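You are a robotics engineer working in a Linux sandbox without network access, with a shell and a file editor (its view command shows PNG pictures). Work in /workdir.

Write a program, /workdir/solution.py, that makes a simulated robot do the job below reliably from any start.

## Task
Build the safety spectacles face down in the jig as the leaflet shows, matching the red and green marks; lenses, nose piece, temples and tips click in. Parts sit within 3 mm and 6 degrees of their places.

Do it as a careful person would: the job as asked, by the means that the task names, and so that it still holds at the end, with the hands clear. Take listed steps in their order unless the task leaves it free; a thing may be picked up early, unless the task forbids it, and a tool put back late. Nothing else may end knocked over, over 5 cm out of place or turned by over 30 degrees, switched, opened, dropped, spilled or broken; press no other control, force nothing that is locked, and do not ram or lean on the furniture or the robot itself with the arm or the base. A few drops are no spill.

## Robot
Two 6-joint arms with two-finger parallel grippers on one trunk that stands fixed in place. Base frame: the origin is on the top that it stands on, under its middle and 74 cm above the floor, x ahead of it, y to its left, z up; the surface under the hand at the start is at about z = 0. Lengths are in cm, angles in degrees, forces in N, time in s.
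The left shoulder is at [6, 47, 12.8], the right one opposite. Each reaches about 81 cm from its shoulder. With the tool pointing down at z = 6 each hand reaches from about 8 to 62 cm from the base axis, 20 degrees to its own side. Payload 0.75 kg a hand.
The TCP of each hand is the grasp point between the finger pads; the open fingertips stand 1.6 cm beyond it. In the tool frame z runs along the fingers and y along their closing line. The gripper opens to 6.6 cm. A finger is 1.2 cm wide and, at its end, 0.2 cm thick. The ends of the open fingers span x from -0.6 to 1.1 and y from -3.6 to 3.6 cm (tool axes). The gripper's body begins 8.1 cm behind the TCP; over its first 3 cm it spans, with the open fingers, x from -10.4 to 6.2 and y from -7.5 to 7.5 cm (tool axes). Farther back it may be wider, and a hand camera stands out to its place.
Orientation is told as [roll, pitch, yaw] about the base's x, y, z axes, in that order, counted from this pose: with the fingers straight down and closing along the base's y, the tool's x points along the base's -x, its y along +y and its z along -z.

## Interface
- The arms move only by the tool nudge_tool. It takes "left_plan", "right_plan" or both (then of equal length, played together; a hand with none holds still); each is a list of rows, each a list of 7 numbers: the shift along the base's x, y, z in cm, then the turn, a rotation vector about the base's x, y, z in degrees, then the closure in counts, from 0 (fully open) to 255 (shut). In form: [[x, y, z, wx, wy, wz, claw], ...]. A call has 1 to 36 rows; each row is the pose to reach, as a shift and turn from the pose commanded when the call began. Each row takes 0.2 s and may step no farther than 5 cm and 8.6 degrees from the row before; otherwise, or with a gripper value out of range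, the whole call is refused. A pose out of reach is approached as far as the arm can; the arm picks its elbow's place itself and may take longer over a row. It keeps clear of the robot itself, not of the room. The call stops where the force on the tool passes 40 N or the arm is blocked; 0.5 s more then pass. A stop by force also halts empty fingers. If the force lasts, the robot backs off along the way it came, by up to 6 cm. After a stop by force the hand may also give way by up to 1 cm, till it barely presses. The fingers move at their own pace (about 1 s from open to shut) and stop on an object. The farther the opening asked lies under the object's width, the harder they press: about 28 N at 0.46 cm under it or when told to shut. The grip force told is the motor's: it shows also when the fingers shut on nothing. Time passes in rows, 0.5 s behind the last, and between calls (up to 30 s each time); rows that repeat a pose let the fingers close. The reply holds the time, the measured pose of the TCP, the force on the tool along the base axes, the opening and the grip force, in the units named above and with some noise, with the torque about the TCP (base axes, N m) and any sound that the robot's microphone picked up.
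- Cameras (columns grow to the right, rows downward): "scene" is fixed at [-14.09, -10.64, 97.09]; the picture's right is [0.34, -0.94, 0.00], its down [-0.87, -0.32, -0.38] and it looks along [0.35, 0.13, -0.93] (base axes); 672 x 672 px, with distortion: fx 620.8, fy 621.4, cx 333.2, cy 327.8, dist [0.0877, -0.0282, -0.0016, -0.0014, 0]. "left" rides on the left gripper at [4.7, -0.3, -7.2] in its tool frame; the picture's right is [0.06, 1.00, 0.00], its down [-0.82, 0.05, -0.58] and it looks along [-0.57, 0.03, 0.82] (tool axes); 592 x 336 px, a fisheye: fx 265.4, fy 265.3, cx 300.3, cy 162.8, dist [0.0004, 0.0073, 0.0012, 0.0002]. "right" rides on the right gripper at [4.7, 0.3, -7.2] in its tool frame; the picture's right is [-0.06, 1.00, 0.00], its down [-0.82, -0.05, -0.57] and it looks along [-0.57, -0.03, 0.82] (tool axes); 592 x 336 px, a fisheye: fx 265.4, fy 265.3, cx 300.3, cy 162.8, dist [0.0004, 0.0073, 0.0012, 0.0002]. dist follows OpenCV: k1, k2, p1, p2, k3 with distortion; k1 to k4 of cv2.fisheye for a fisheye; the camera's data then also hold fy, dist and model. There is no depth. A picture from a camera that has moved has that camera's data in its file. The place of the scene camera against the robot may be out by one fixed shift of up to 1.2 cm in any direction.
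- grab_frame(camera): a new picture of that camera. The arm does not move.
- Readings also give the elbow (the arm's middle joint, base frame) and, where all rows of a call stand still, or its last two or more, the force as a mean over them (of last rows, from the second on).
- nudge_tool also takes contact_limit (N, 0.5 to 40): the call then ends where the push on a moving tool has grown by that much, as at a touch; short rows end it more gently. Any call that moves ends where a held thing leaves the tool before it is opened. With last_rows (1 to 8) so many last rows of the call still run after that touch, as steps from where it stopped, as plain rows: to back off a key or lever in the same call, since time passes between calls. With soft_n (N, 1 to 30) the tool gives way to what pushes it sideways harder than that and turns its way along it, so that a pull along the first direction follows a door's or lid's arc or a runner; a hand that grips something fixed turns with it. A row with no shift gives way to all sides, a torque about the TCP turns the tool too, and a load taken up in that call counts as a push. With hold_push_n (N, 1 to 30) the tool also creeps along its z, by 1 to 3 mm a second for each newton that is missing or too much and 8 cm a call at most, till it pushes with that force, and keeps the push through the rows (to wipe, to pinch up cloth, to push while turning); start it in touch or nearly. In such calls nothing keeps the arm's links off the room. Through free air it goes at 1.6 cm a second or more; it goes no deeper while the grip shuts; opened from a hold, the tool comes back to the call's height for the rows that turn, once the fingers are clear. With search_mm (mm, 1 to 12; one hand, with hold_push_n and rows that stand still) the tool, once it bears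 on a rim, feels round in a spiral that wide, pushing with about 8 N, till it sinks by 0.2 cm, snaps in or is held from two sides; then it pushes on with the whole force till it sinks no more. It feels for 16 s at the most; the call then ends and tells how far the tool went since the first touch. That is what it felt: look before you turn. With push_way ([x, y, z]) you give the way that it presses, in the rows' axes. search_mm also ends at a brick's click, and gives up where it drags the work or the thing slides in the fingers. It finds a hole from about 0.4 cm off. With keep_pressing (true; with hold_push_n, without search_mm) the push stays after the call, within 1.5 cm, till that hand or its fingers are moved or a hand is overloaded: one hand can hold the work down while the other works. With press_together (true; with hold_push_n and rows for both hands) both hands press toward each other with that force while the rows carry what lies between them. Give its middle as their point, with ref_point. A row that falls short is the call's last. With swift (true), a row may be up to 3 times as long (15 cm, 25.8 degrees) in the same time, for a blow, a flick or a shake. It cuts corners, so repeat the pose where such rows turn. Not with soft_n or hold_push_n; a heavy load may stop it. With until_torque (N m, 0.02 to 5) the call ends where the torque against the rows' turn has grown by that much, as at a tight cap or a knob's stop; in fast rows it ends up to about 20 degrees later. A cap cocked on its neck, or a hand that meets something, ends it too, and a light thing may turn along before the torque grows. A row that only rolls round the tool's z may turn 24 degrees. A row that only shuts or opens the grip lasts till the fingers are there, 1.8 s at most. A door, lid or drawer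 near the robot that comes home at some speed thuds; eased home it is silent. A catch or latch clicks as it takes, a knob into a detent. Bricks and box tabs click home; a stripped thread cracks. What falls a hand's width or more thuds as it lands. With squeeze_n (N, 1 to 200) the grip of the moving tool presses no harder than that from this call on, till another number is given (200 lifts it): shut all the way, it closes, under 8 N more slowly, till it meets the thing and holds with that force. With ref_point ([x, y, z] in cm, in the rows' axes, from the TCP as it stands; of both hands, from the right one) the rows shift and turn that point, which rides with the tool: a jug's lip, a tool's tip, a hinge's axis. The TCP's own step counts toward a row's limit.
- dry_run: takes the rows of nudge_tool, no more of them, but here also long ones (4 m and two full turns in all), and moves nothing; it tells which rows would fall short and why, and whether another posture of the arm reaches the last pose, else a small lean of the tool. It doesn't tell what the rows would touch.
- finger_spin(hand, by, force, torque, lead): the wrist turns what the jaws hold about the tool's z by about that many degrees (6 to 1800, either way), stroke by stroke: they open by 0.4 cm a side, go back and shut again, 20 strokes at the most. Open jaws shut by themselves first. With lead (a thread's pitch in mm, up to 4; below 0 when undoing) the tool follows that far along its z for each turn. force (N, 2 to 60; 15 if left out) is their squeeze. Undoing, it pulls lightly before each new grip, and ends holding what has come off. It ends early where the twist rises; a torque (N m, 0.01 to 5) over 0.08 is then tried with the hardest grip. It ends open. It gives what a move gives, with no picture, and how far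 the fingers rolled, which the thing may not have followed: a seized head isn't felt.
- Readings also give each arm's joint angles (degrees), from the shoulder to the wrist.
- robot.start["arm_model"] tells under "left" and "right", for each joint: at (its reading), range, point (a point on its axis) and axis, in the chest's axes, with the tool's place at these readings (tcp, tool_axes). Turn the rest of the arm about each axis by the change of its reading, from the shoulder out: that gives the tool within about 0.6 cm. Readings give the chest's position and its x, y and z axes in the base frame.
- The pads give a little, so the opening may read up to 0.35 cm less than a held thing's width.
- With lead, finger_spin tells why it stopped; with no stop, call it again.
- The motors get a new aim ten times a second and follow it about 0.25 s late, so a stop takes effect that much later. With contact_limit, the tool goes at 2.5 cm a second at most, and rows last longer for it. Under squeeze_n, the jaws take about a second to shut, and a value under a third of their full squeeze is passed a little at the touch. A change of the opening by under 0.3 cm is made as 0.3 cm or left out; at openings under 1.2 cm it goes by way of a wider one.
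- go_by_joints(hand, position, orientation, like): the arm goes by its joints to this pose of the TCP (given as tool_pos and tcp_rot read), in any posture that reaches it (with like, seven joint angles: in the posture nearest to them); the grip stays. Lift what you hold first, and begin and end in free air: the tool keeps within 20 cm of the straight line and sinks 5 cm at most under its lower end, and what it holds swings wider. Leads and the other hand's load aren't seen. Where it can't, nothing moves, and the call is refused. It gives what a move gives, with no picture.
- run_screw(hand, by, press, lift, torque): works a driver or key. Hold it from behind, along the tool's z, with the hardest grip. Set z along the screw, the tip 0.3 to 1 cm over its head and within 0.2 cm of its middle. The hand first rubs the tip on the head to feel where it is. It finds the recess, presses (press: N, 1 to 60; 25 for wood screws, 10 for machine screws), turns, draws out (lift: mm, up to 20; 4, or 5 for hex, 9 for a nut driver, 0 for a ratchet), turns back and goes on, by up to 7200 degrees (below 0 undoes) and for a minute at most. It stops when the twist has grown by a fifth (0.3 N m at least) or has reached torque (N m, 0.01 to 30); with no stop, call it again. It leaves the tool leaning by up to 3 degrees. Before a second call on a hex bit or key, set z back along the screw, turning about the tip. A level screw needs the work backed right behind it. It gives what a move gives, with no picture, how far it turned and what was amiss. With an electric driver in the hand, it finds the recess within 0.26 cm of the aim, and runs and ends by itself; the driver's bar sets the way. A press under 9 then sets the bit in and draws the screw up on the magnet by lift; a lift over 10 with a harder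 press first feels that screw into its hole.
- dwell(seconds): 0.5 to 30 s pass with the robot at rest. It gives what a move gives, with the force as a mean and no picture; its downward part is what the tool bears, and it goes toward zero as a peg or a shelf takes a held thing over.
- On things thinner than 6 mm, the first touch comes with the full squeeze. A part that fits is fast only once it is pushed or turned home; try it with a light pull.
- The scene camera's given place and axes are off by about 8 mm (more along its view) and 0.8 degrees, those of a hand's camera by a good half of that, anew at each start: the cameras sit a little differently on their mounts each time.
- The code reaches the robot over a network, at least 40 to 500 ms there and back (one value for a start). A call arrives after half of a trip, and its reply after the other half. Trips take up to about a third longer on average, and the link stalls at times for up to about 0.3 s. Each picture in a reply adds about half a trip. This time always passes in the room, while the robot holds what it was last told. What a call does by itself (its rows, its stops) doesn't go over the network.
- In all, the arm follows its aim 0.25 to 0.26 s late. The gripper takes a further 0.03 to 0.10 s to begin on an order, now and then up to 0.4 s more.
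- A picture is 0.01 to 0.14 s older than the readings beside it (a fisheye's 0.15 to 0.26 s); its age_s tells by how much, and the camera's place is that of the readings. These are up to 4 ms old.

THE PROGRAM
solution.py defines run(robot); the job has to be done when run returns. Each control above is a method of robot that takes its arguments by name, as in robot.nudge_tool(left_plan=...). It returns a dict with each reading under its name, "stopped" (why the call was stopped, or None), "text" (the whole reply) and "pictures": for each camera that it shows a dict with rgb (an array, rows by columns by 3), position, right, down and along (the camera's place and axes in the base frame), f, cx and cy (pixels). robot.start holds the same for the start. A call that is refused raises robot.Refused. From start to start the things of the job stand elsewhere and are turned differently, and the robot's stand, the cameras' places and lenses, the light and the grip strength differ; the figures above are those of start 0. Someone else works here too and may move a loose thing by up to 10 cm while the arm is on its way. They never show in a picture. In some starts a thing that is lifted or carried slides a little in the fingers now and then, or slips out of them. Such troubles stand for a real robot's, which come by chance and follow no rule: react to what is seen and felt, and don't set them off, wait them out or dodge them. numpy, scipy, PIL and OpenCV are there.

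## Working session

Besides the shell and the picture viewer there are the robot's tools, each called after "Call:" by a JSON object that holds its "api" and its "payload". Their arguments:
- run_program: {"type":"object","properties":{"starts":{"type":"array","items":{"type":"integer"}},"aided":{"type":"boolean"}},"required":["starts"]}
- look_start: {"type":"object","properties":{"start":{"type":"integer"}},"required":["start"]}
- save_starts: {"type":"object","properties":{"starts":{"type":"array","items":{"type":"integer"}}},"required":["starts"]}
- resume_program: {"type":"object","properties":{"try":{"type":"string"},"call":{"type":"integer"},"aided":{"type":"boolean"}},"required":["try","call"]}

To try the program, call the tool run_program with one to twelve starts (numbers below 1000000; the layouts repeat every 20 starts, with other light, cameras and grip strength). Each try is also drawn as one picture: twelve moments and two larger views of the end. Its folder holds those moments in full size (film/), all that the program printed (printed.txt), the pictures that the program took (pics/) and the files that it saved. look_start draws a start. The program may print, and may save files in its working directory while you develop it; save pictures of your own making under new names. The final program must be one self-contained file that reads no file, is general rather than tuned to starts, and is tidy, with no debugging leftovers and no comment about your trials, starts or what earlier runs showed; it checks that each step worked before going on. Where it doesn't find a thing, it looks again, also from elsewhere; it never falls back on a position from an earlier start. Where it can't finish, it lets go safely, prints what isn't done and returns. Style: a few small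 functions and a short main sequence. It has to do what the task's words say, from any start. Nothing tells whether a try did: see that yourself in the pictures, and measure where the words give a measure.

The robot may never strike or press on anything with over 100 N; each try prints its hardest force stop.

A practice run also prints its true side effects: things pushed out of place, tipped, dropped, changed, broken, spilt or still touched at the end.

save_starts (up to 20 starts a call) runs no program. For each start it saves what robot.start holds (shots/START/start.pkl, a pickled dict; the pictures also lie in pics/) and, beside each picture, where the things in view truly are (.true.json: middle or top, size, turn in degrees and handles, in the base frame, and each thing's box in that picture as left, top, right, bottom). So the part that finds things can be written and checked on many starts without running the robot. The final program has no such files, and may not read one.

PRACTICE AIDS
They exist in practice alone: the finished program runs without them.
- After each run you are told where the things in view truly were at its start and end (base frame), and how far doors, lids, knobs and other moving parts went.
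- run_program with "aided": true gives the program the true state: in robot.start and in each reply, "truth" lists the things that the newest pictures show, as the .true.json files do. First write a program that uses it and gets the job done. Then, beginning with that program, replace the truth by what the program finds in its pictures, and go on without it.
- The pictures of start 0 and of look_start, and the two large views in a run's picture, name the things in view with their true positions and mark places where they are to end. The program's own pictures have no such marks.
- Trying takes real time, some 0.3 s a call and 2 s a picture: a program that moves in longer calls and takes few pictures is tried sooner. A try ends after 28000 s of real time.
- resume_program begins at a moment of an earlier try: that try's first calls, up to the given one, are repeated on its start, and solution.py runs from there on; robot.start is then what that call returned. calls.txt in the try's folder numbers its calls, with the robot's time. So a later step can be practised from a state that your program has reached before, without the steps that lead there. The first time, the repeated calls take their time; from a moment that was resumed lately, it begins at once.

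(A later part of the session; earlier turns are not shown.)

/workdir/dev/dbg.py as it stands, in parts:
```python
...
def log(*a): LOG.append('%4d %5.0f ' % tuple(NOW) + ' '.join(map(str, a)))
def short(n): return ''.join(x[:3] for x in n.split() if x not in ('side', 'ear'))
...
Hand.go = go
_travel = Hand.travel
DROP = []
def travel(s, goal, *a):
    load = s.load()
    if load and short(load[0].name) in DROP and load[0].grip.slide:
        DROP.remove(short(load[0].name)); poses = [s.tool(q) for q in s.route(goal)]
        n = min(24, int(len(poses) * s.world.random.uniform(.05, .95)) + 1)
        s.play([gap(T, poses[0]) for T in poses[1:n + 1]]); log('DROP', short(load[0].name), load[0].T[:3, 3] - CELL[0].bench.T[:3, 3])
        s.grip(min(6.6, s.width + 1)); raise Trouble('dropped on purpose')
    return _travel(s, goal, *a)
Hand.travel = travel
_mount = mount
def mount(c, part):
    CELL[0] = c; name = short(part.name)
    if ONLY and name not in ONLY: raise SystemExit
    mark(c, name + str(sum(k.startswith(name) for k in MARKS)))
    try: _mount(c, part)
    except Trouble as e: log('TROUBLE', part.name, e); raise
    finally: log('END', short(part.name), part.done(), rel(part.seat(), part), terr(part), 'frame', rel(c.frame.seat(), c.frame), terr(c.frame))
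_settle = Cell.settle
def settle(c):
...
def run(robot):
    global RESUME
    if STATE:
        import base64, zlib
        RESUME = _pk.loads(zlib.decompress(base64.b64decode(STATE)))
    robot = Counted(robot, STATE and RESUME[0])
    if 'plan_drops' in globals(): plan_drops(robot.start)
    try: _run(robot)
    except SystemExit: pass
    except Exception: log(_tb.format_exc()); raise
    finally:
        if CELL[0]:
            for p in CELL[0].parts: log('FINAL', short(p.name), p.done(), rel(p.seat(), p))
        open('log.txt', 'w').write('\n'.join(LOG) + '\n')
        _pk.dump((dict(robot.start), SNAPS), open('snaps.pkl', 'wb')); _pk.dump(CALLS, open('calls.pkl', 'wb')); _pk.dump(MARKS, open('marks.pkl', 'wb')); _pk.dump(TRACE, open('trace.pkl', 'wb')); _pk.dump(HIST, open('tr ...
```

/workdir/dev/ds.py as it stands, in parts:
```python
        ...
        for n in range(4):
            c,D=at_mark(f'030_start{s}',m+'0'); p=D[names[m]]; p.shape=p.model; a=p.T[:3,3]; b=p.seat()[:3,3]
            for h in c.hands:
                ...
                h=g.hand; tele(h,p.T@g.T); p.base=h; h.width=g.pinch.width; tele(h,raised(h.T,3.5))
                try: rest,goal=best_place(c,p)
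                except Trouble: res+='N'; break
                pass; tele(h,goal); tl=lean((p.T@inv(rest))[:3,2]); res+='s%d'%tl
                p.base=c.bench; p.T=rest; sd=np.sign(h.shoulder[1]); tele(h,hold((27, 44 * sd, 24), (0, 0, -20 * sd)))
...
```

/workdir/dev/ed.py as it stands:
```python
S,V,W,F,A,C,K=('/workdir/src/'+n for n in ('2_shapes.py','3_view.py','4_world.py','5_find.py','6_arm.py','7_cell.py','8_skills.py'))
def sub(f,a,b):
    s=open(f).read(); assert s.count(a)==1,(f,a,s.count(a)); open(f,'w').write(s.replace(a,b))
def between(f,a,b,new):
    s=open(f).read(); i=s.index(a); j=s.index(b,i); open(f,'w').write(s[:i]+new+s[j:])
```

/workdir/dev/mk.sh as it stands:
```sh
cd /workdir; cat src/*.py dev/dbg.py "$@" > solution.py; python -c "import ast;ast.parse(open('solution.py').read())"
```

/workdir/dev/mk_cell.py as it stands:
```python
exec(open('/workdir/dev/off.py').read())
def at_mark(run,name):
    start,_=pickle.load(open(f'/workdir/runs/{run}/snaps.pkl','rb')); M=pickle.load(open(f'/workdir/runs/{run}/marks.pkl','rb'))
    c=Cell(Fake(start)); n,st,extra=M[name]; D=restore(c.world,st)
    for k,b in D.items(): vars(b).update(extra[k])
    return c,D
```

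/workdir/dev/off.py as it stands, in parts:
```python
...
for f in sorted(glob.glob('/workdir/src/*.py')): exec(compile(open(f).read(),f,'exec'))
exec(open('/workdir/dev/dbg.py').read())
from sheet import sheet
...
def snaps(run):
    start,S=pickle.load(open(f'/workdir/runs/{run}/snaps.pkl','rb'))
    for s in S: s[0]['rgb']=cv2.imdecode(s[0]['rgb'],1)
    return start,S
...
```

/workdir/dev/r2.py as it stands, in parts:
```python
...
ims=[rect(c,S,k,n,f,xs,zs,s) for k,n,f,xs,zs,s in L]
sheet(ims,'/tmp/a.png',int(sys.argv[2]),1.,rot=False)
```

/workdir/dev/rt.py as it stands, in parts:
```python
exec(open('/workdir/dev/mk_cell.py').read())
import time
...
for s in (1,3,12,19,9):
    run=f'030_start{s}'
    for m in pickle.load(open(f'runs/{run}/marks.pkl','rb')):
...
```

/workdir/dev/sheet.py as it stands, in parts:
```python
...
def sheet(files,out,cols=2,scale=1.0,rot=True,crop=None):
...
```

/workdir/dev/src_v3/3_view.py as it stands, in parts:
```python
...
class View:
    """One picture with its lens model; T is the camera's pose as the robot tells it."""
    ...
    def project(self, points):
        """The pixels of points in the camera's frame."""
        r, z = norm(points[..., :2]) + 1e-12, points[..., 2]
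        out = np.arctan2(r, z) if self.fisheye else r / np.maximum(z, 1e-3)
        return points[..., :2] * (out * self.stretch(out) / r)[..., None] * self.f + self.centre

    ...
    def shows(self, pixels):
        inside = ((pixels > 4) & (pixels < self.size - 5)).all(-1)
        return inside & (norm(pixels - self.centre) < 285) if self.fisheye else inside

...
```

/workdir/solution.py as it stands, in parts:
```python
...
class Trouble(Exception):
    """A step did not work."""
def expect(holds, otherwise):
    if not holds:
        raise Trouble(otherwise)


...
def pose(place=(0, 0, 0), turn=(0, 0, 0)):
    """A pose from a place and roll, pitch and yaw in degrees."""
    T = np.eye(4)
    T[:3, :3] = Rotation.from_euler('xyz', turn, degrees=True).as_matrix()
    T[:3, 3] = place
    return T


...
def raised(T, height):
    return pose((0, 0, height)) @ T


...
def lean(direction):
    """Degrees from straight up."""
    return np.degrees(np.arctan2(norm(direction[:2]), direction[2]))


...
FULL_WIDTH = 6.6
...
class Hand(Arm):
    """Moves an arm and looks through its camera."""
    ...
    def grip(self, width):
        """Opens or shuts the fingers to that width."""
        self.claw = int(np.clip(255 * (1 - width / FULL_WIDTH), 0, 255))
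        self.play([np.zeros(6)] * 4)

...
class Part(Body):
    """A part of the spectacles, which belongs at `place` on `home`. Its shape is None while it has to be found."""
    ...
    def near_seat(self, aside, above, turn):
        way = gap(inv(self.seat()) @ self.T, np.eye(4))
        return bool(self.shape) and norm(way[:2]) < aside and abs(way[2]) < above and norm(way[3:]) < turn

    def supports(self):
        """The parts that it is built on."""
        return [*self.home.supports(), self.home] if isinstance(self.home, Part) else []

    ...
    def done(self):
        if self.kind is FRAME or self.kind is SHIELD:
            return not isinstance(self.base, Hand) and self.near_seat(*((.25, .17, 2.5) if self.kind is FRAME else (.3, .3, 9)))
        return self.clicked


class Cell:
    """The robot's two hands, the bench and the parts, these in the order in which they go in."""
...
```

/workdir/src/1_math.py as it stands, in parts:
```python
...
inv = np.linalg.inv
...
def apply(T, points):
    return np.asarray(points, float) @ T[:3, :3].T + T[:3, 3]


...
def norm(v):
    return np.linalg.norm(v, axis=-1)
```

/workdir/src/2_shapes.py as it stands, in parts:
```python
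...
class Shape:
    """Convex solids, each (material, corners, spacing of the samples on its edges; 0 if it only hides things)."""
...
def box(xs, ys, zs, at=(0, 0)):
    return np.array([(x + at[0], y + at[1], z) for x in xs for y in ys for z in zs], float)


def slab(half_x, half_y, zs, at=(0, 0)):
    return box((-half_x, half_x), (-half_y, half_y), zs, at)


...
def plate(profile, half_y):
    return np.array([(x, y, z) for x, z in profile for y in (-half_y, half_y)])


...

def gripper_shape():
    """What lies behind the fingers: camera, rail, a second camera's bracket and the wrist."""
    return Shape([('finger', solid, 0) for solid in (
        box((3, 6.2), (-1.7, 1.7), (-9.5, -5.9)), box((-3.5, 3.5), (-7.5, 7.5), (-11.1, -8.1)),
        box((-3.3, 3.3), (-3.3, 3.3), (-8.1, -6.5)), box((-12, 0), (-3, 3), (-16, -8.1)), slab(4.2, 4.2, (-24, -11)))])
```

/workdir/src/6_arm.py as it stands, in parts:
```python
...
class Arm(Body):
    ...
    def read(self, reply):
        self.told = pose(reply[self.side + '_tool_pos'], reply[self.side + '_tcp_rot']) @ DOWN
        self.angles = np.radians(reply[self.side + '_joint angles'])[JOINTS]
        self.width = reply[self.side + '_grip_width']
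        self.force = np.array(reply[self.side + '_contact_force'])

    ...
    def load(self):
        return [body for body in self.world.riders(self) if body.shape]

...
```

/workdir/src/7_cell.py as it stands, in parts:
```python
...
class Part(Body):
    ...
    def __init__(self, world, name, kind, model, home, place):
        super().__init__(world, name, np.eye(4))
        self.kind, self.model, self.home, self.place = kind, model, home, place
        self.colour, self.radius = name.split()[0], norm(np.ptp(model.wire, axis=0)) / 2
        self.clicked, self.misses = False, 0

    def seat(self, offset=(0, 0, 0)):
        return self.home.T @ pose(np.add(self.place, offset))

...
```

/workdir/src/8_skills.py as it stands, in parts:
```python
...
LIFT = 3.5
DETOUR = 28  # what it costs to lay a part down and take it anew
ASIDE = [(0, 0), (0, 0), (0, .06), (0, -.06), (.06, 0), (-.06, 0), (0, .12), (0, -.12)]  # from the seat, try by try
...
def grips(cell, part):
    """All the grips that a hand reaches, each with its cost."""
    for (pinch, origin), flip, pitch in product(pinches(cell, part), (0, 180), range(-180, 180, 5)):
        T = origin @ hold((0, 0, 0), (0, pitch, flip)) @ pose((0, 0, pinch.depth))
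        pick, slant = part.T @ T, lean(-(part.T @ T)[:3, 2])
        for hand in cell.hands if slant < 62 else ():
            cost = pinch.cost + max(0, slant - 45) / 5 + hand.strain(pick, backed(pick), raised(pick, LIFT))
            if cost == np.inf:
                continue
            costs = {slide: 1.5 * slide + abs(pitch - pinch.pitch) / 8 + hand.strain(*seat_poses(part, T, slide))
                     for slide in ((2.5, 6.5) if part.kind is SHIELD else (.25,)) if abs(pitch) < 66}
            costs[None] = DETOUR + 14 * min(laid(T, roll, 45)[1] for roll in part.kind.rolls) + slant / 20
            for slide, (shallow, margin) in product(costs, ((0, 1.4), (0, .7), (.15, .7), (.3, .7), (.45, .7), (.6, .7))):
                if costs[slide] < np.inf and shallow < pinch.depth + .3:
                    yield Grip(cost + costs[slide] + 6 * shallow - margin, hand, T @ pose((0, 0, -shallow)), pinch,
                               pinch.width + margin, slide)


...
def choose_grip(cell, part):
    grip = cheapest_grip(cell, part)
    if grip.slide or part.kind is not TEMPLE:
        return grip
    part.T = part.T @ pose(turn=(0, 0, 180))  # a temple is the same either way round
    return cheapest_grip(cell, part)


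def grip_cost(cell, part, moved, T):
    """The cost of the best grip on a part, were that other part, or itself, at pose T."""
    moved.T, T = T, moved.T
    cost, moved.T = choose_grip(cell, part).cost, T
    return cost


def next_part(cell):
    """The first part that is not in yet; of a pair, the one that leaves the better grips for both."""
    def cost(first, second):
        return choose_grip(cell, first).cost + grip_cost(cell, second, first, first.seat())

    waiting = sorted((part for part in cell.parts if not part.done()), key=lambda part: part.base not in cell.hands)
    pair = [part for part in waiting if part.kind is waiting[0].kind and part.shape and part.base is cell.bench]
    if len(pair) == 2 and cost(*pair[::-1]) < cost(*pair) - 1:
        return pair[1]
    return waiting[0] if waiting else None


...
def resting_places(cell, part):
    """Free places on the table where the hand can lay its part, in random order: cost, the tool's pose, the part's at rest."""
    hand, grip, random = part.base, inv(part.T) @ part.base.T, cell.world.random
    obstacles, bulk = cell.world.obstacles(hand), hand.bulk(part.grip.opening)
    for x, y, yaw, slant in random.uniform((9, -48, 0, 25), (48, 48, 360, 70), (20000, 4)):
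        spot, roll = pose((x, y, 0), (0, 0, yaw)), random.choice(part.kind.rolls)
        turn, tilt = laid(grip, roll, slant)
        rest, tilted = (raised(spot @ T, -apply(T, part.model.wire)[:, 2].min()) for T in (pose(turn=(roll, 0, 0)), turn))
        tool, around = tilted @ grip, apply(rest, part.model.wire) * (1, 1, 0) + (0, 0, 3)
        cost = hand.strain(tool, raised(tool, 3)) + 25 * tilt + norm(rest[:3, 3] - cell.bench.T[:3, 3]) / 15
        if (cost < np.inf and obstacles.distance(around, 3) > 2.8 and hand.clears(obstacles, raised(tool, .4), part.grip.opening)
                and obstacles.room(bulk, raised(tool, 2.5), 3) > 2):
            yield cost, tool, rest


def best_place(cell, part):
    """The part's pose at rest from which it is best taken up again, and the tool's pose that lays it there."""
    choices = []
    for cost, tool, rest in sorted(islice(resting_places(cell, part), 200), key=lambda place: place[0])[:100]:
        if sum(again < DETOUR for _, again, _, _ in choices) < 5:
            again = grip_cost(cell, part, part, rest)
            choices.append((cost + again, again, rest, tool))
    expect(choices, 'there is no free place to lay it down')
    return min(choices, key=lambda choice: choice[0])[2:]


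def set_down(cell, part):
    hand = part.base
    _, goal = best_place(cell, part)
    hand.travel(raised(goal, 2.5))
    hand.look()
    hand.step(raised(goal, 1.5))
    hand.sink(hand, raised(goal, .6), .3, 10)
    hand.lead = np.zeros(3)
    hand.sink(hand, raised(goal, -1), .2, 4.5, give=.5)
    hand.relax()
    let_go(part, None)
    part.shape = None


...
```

```bash
cd /workdir; cat > /tmp/r.py <<'E'
exec(open('/workdir/dev/mk_cell.py').read())
C=[]
for s in (9,13,10,0):
    run=f'030_start{s}'; start,S=pickle.load(open(f'/workdir/runs/{run}/snaps.pkl','rb'))
    for k,(pic,cam,names,b,a) in enumerate(S):
        E=a['bodies'][cam][0]
        for side in ('left','right'):
            if cam.startswith(side): continue
            H=a['bodies'][side+' hand'][0]; P=apply(H,(-7,0,-11)); d=E[:3,3]-P; al=abs(d@H[:3,1])/norm(d)
            if al>.8:
                v=View(dict(pic,rgb=np.zeros((672,672,3) if cam[0]=='s' else (336,592,3),np.uint8)))
                if v.shows(v.project(apply(inv(E)@H,[(-12,0,-8),(-12,0,-15),(0,0,-8)]))).all() and apply(inv(E),P)[2]>0: C.append((al,norm(d),s,k,side,pic,E,H))
C.sort(key=lambda c:-c[0]+c[1]/300); print([(round(c[0],2),round(c[1]),c[2],c[3]) for c in C[:12]])
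ims=[]
for al,d,s,k,side,pic,E,H in C[:8:2]:
    pic=dict(pic,rgb=cv2.imdecode(pic['rgb'],1)); v=View(pic)
    X,Z=np.meshgrid(np.arange(-16,9,1/24),np.arange(-22,3,1/24)); px=v.project(apply(inv(E)@H,np.stack([X,0*X,Z],-1))).astype(np.float32)
    im=cv2.remap(pic['rgb'][...,::-1].copy(),px,None,cv2.INTER_CUBIC); im=np.uint8(255*(im/255)**.55)
    for x in range(-16,9,2):
        for z in range(-22,3,2): cv2.circle(im,((x+16)*24,(z+22)*24),2 if x%10 or z%10 else 4,(0,255,255),-1)
    cv2.putText(im,'%s'%apply(inv(H),E[:3,3]).round(),(5,20),0,.6,(0,0,255),2); ims.append(im)
sheet(ims,'/tmp/a.png',2,1.,rot=False)
E
timeout 250 python /tmp/r.py
```

```text
[(np.float64(0.89), 22, 0, 91), (np.float64(0.88), 20, 9, 103), (np.float64(0.88), 22, 13, 14), (np.float64(0.87), 20, 10, 97), (np.float64(0.87), 22, 13, 12), (np.float64(0.86), 22, 0, 14), (np.float64(0.86), 22, 0, 12), (np.float64(0.86), 22, 10, 14), (np.float64(0.85), 20, 9, 105), (np.float64(0.85), 20, 13, 122), (np.float64(0.85), 21, 0, 65), (np.float64(0.83), 22, 0, 71)]
```

View /tmp/a.png

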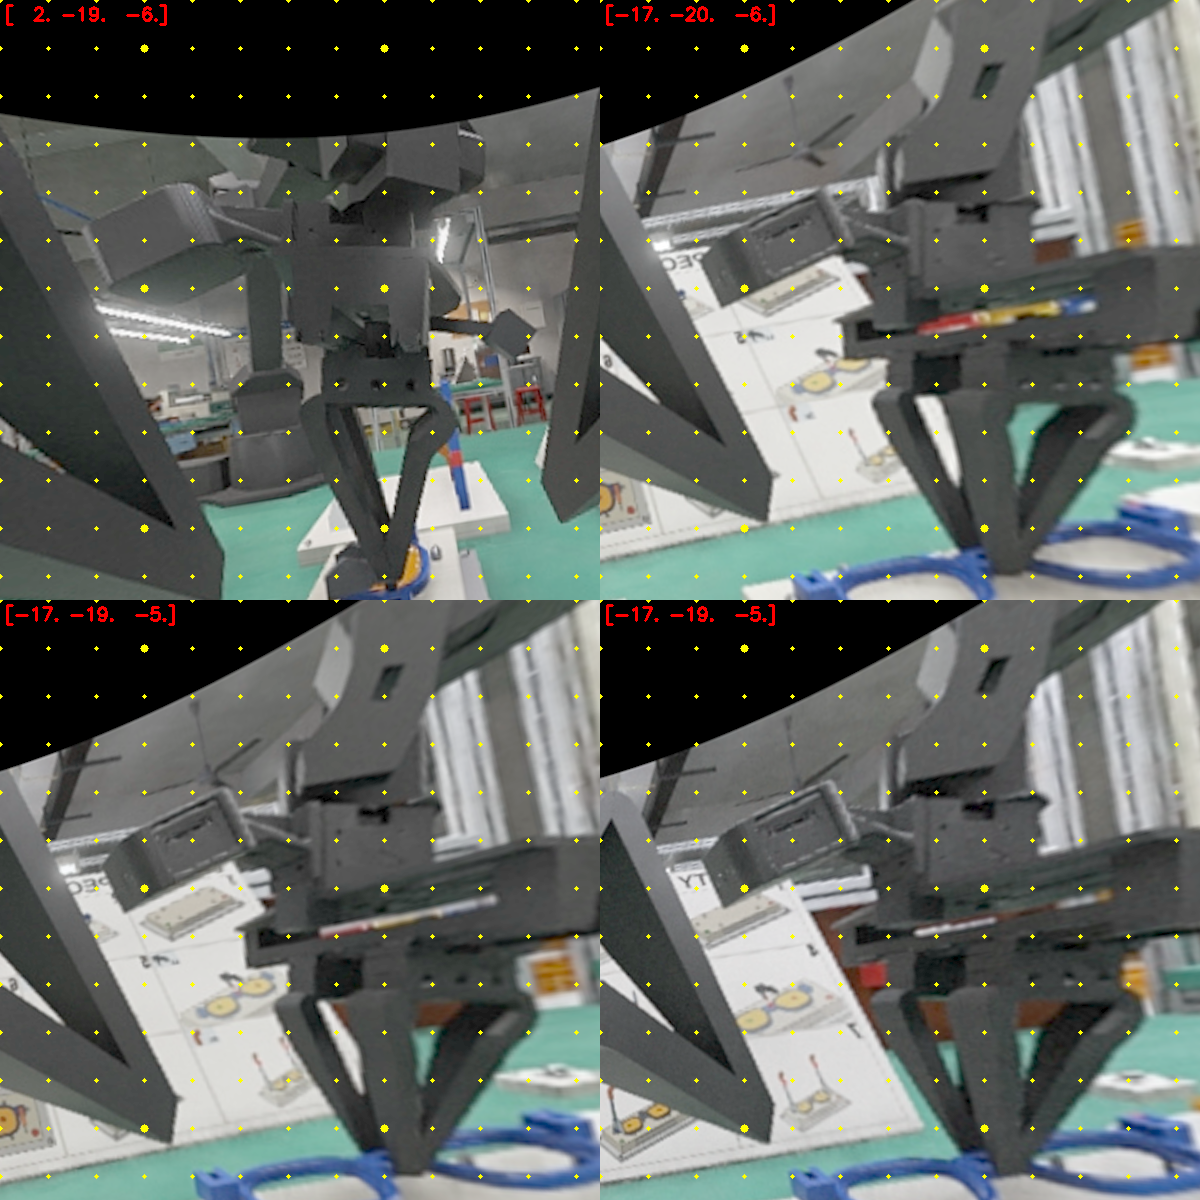

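```bash
cd /workdir; pkill -f dev/ds.py; python - <<'E'
exec(open('/workdir/dev/ed.py').read())
s=open(S).read(); i=s.index("def gripper_shape")
open(S,'w').write(s[:i]+'''def gripper_shape():
    """What lies behind the fingers: the camera, the rail, a second camera and the wrist."""
    return Shape([('finger', solid, 0) for solid in (
        plate([(2, -9), (2, -7.8), (5.2, -6.9), (6.3, -8.1), (5.2, -9.4)], 1.5),
        box((-2.2, 2.4), (-7.5, 7.5), (-11.1, -8.1)), slab(3.2, 3.3, (-11.1, -6.5)),
        plate([(-3, -10.8), (-10.5, -9.5), (-11.7, -12), (-7, -14.7), (-3, -14)], 2.8), slab(4.2, 4.2, (-24, -11)))])
''')
E
nohup python dev/ds.py redtem greshi redlen > /tmp/a.txt 2>&1 &
cd /workdir; nohup python dev/ds.py gretip nospie gretem > /tmp/b.txt 2>&1 &
sleep 280; cat /tmp/a.txt /tmp/b.txt | awk '{if($1!=p)printf "\n%s: ",$1; p=$1; $1="";$2=""; printf "%s",$0}'
```

```text
redtem:   D  D  s0D(42s)  X[9, -6]  D  D  s0D(37s)  D  X[15, -5]  s0D(55s)  s0D(49s)  D
greshi:   s0D(12s)  s0D(15s)  D  D  D  s0s0s0s0(36s)  X[-2, -19]
gretip:   D  D  s0D(10s)  s0D(13s)  s0D(11s)  s0D(13s)  s0D(12s)  s0s0s0s0(44s)  s0s0s0s0(68s)  D  D  D
nospie:   D  D  s0D(12s)  D  s0D(8s)  D  D  D  s59D(20s)  D  s51D(17s)  D
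```

```bash
cd /workdir; pkill -f dev/ds.py; cat /tmp/a.txt /tmp/b.txt | awk '{if($1!=p)printf "\n%s: ",$1; p=$1; $1="";$2=""; printf "%s",$0}' | tail -7; echo; grep -l "left the tool" runs/*/log.txt runs/*/printed.txt 2>/dev/null | head -30; for f in $(grep -l "left the tool" runs/*/log.txt); do echo "== $f"; grep -m1 -B3 "left the tool" $f | cut -c1-150; done | tail -50
```

```text
redtem:   D  D  s0D(42s)  X[9, -6]  D  D  s0D(37s)  D  X[15, -5]  s0D(55s)  s0D(49s)  D
greshi:   s0D(12s)  s0D(15s)  D  D  D  s0s0s0s0(36s)  X[-2, -19]
gretip:   D  D  s0D(10s)  s0D(13s)  s0D(11s)  s0D(13s)  s0D(12s)  s0s0s0s0(44s)  s0s0s0s0(68s)  D  D  D
nospie:   D  D  s0D(12s)  D  s0D(8s)  D  D  D  s59D(20s)  D  s51D(17s)  D
gretem:   s0D(34s)
runs/023_start11/log.txt
runs/029_start2/log.txt
runs/029_start2/printed.txt
== runs/023_start11/log.txt
 151   234    look 28 l 0.4s ben:0.96 fra:0.96 grelen:0.73  |grelen moved [-0.01  0.03 -0.02  0.26  0.44  0.28] |fra moved [-0.05  0.04  0.05  0.04 -0
 152   236   sink True l w3.77 F [ 4. -7. -0.] lead [-0.13 -0.06  1.12] [ 0.15  0.04  1.1   0.37 -0.3  -0.26]
 153   236    look 29 l 0.9s ben:0.98 fra:0.97 grelen:0.89  |grelen moved [-0.02 -0.01 -0.3   0.33  1.92 -0.2 ] |fra moved [ 0.04  0.06 -0.01 -0.04 -0
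 154   238    !! None stopped in row 1 (left hand): the held thing left the tool; the commanded pose is now the measured one
== runs/029_start2/log.txt
  17    36    go True 6 [-0.05  0.02  0.02  0.   -0.24  0.06] [ 3. -3. -2.]
  22    41    look 8 l 0.4s ben:0.92 fra:0.91  |fra moved [-0.   -0.03 -0.06 -0.09  0.69  0.1 ]
  22    41   take fra [-2.61 24.82  3.06  0.19 -0.04 -0.34] (err [-0.21  0.01 -0.1 ] tilt 1 yaw -90.0 z 6.7) inhand [-0.05 -0.02 -0.06 -0.69 -0.04  0.
  23    44    !! None stopped in row 5 (left hand): the held thing left the tool; the commanded pose is now the measured one
```

```bash
cd /workdir; python - <<'E'
exec(open('/workdir/dev/ed.py').read())
sub(C,"self.clicked, self.misses = False, 0","self.clicked, self.misses, self.rolls = False, 0, kind.rolls")
sub(K,"for roll in part.kind.rolls) + slant","for roll in part.rolls) + slant")
sub(K,"random.choice(part.kind.rolls)","random.choice(part.rolls)")
between(K,"def best_place","    hand.travel(raised(goal, 2.5))",'''def best_place(cell, part):
    """The tool's pose that lays the part where it is best taken up again; if no place serves, it is to be turned over next."""
    choices = []
    for cost, tool, rest in sorted(islice(resting_places(cell, part), 200), key=lambda place: place[0])[:100]:
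        if sum(again < DETOUR for _, again, _, _ in choices) < 5:
            again = grip_cost(cell, part, part, rest)
            choices.append((cost + again, again, rest, tool))
    expect(choices, 'there is no free place to lay it down')
    _, again, rest, tool = min(choices, key=lambda choice: choice[0])
    if again >= DETOUR:
        part.rolls = [-90 * round(rest[2, 1])]
    return tool


def set_down(cell, part):
    hand, goal = part.base, best_place(cell, part)
''')
s=open('/workdir/dev/dbg.py').read()
i=s.index("_travel = Hand.travel"); j=s.index("_mount = mount")
s=s[:i]+'''DROP = {}; FAILS = {}; GIVE_UP = [99]
_play = Hand.play
def play(s, rows, **k):
    load = s.load(); name = load and short(load[0].name)
    if name and name in DROP and load[0].grip.slide and s.claw == 255 and np.any(rows):
        plan = DROP[name]
        if plan < 1 and len(rows) > 8 or plan >= 1 and (load[0].near_seat(1, load[0].kind.mouth + plan, 20)):
            del DROP[name]
            if plan < 1: _play(s, rows[:int(len(rows) * plan) + 1], **k)
            log('DROP', name, load[0].T[:3, 3] - CELL[0].bench.T[:3, 3])
            s.claw = int(np.clip(255 * (1 - (s.width + 1.2) / FULL_WIDTH), 0, 255)); _play(s, [np.zeros(6)] * 6); raise Trouble('dropped on purpose')
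    return _play(s, rows, **k)
Hand.play = play
_done = Part.done
Part.done = lambda p: _done(p) or any(FAILS.get(q, 0) >= GIVE_UP[0] for q in (p, *p.supports()))
'''+s[j:]
s=s.replace("""    except Trouble as e: log('TROUBLE', part.name, e); raise
""","""    except Trouble as e: log('TROUBLE', part.name, e); FAILS[part] = FAILS.get(part, 0) + 1 + 2 * ('nowhere' in str(e)); raise
""").replace("log('END', short(part.name), part.done(),","log('END', short(part.name), _done(part),").replace("log('FINAL', short(p.name), p.done(),","log('FINAL', short(p.name), _done(p),")
s=s.replace("_settle = Cell.settle","""_recover = recover
def recover(c, part):
    _recover(c, part)
    if FAILS.get(part, 0) >= GIVE_UP[0] and part.base in c.hands: set_down(c, part)
_settle = Cell.settle""")
open('/workdir/dev/dbg.py','w').write(s)
s=open('/workdir/dev/ds.py').read()
s=s.replace("try: rest,goal=best_place(c,p)","try: goal=best_place(c,p)").replace("tl=lean((p.T@inv(rest))[:3,2]); res+='s%d'%tl","roll=min((0,180) if len(p.kind.rolls)==1 else (90,-90),key=lambda r:-pose(turn=(r,0,0))[2,:3]@p.T[2,:3]); up=pose(turn=(roll,0,0))[2,:3]; tl=lean(p.T[:3,:3]@up); res+='s%d'%tl; rest=p.T.copy(); rest[:3,:3]=Rotation.align_vectors([(0,0,1)],[p.T[:3,:3]@up])[0].as_matrix()@p.T[:3,:3]; rest=raised(rest,-apply(rest,p.model.wire)[:,2].min())")
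open('/workdir/dev/ds.py','w').write(s)
E
cat > dev/x3.py <<'E'

def plan_drops(start):
    r = np.random.default_rng(int(abs(start['left_tool_pos'][0] * 1e4 + start['right_tool_pos'][1] * 777)))
    names = ['fra', 'redlen', 'grelen', 'nospie', 'redtem', 'gretem', 'redshi', 'greshi', 'redtip', 'gretip']
    p = np.array([.4, .6, .6, .8, 1, 1, 1.2, 1.2, 1.2, 1.2])
    for n in r.choice(names, 3, replace=False, p=p / p.sum()): DROP[str(n)] = r.uniform(.05, .99) if r.uniform() < .55 else r.uniform(1, 2.6)
    GIVE_UP[0] = 5; log('PLAN', DROP)
E
sh dev/mk.sh dev/x3.py; python -m pyflakes solution.py 2>/dev/null | head; (timeout 400 python dev/ds.py gretip > /tmp/b.txt 2>&1 & timeout 400 python dev/ds.py redlen > /tmp/a.txt 2>&1; wait); cat /tmp/a.txt /tmp/b.txt | awk '{if($1!=p)printf "\n%s: ",$1; p=$1; $1="";$2=""; printf "%s",$0}'
```

```text
redlen:   D  s65D(7s)  D  s67D(8s)  D  D  D  D  X[5, 13]  D  D  D
gretip:   D  D  s0D(10s)  s0D(11s)  s0D(4s)  s0D(4s)  s0D(4s)  s0s0s0s0(10s)  s0s0s0s0(16s)  D  D  D
```

```bash
cd /workdir; python - <<'E'
exec(open('/workdir/dev/ed.py').read())
between(K,"def grip_cost","def next_part",'''def grip_if(cell, part, moved, T):
    """The best grip on a part, were that other part, or itself, at pose T."""
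    moved.T, T = T, moved.T
    grip, moved.T = choose_grip(cell, part), T
    return grip


''')
sub(K,"grip_cost(cell, second, first, first.seat())","grip_if(cell, second, first, first.seat()).cost")
sub(K,'''        if sum(again < DETOUR for _, again, _, _ in choices) < 5:
            again = grip_cost(cell, part, part, rest)
            choices.append((cost + again, again, rest, tool))
''','''        if sum(direct for _, direct, _, _ in choices) < 5:
            again = grip_if(cell, part, part, rest)
            choices.append((cost + again.cost, bool(again.slide), rest, tool))
''')
sub(K,"    _, again, rest, tool = min(choices, key=lambda choice: choice[0])\n    if again >= DETOUR:","    _, direct, rest, tool = min(choices, key=lambda choice: choice[0])\n    if not direct:")
sub(K,"DETOUR = 28","DETOUR = 35")
E
sed -i "s/c,D=at_mark(f'030_start{s}',m+'0');/c,D=at_mark(f'030_start{s}',m+'0');/" dev/ds.py
sh dev/mk.sh dev/x3.py; (timeout 450 python dev/ds.py gretip > /tmp/b.txt 2>&1 & timeout 450 python dev/ds.py greshi > /tmp/a.txt 2>&1; wait); cat /tmp/a.txt /tmp/b.txt | awk '{if($1!=p)printf "\n%s: ",$1; p=$1; $1="";$2=""; printf "%s",$0}'
```

```text
greshi:   s0D(23s)  s0D(23s)  X[-1, -17]  X[8, -8]  D  D  D  D  s0D(62s)  s0D(14s)  D  D
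gretip:   D  D  s0D(11s)  s0D(13s)  s0D(12s)  s0D(12s)  s0D(13s)  s0D(47s)  s0D(28s)  D  D  D
```

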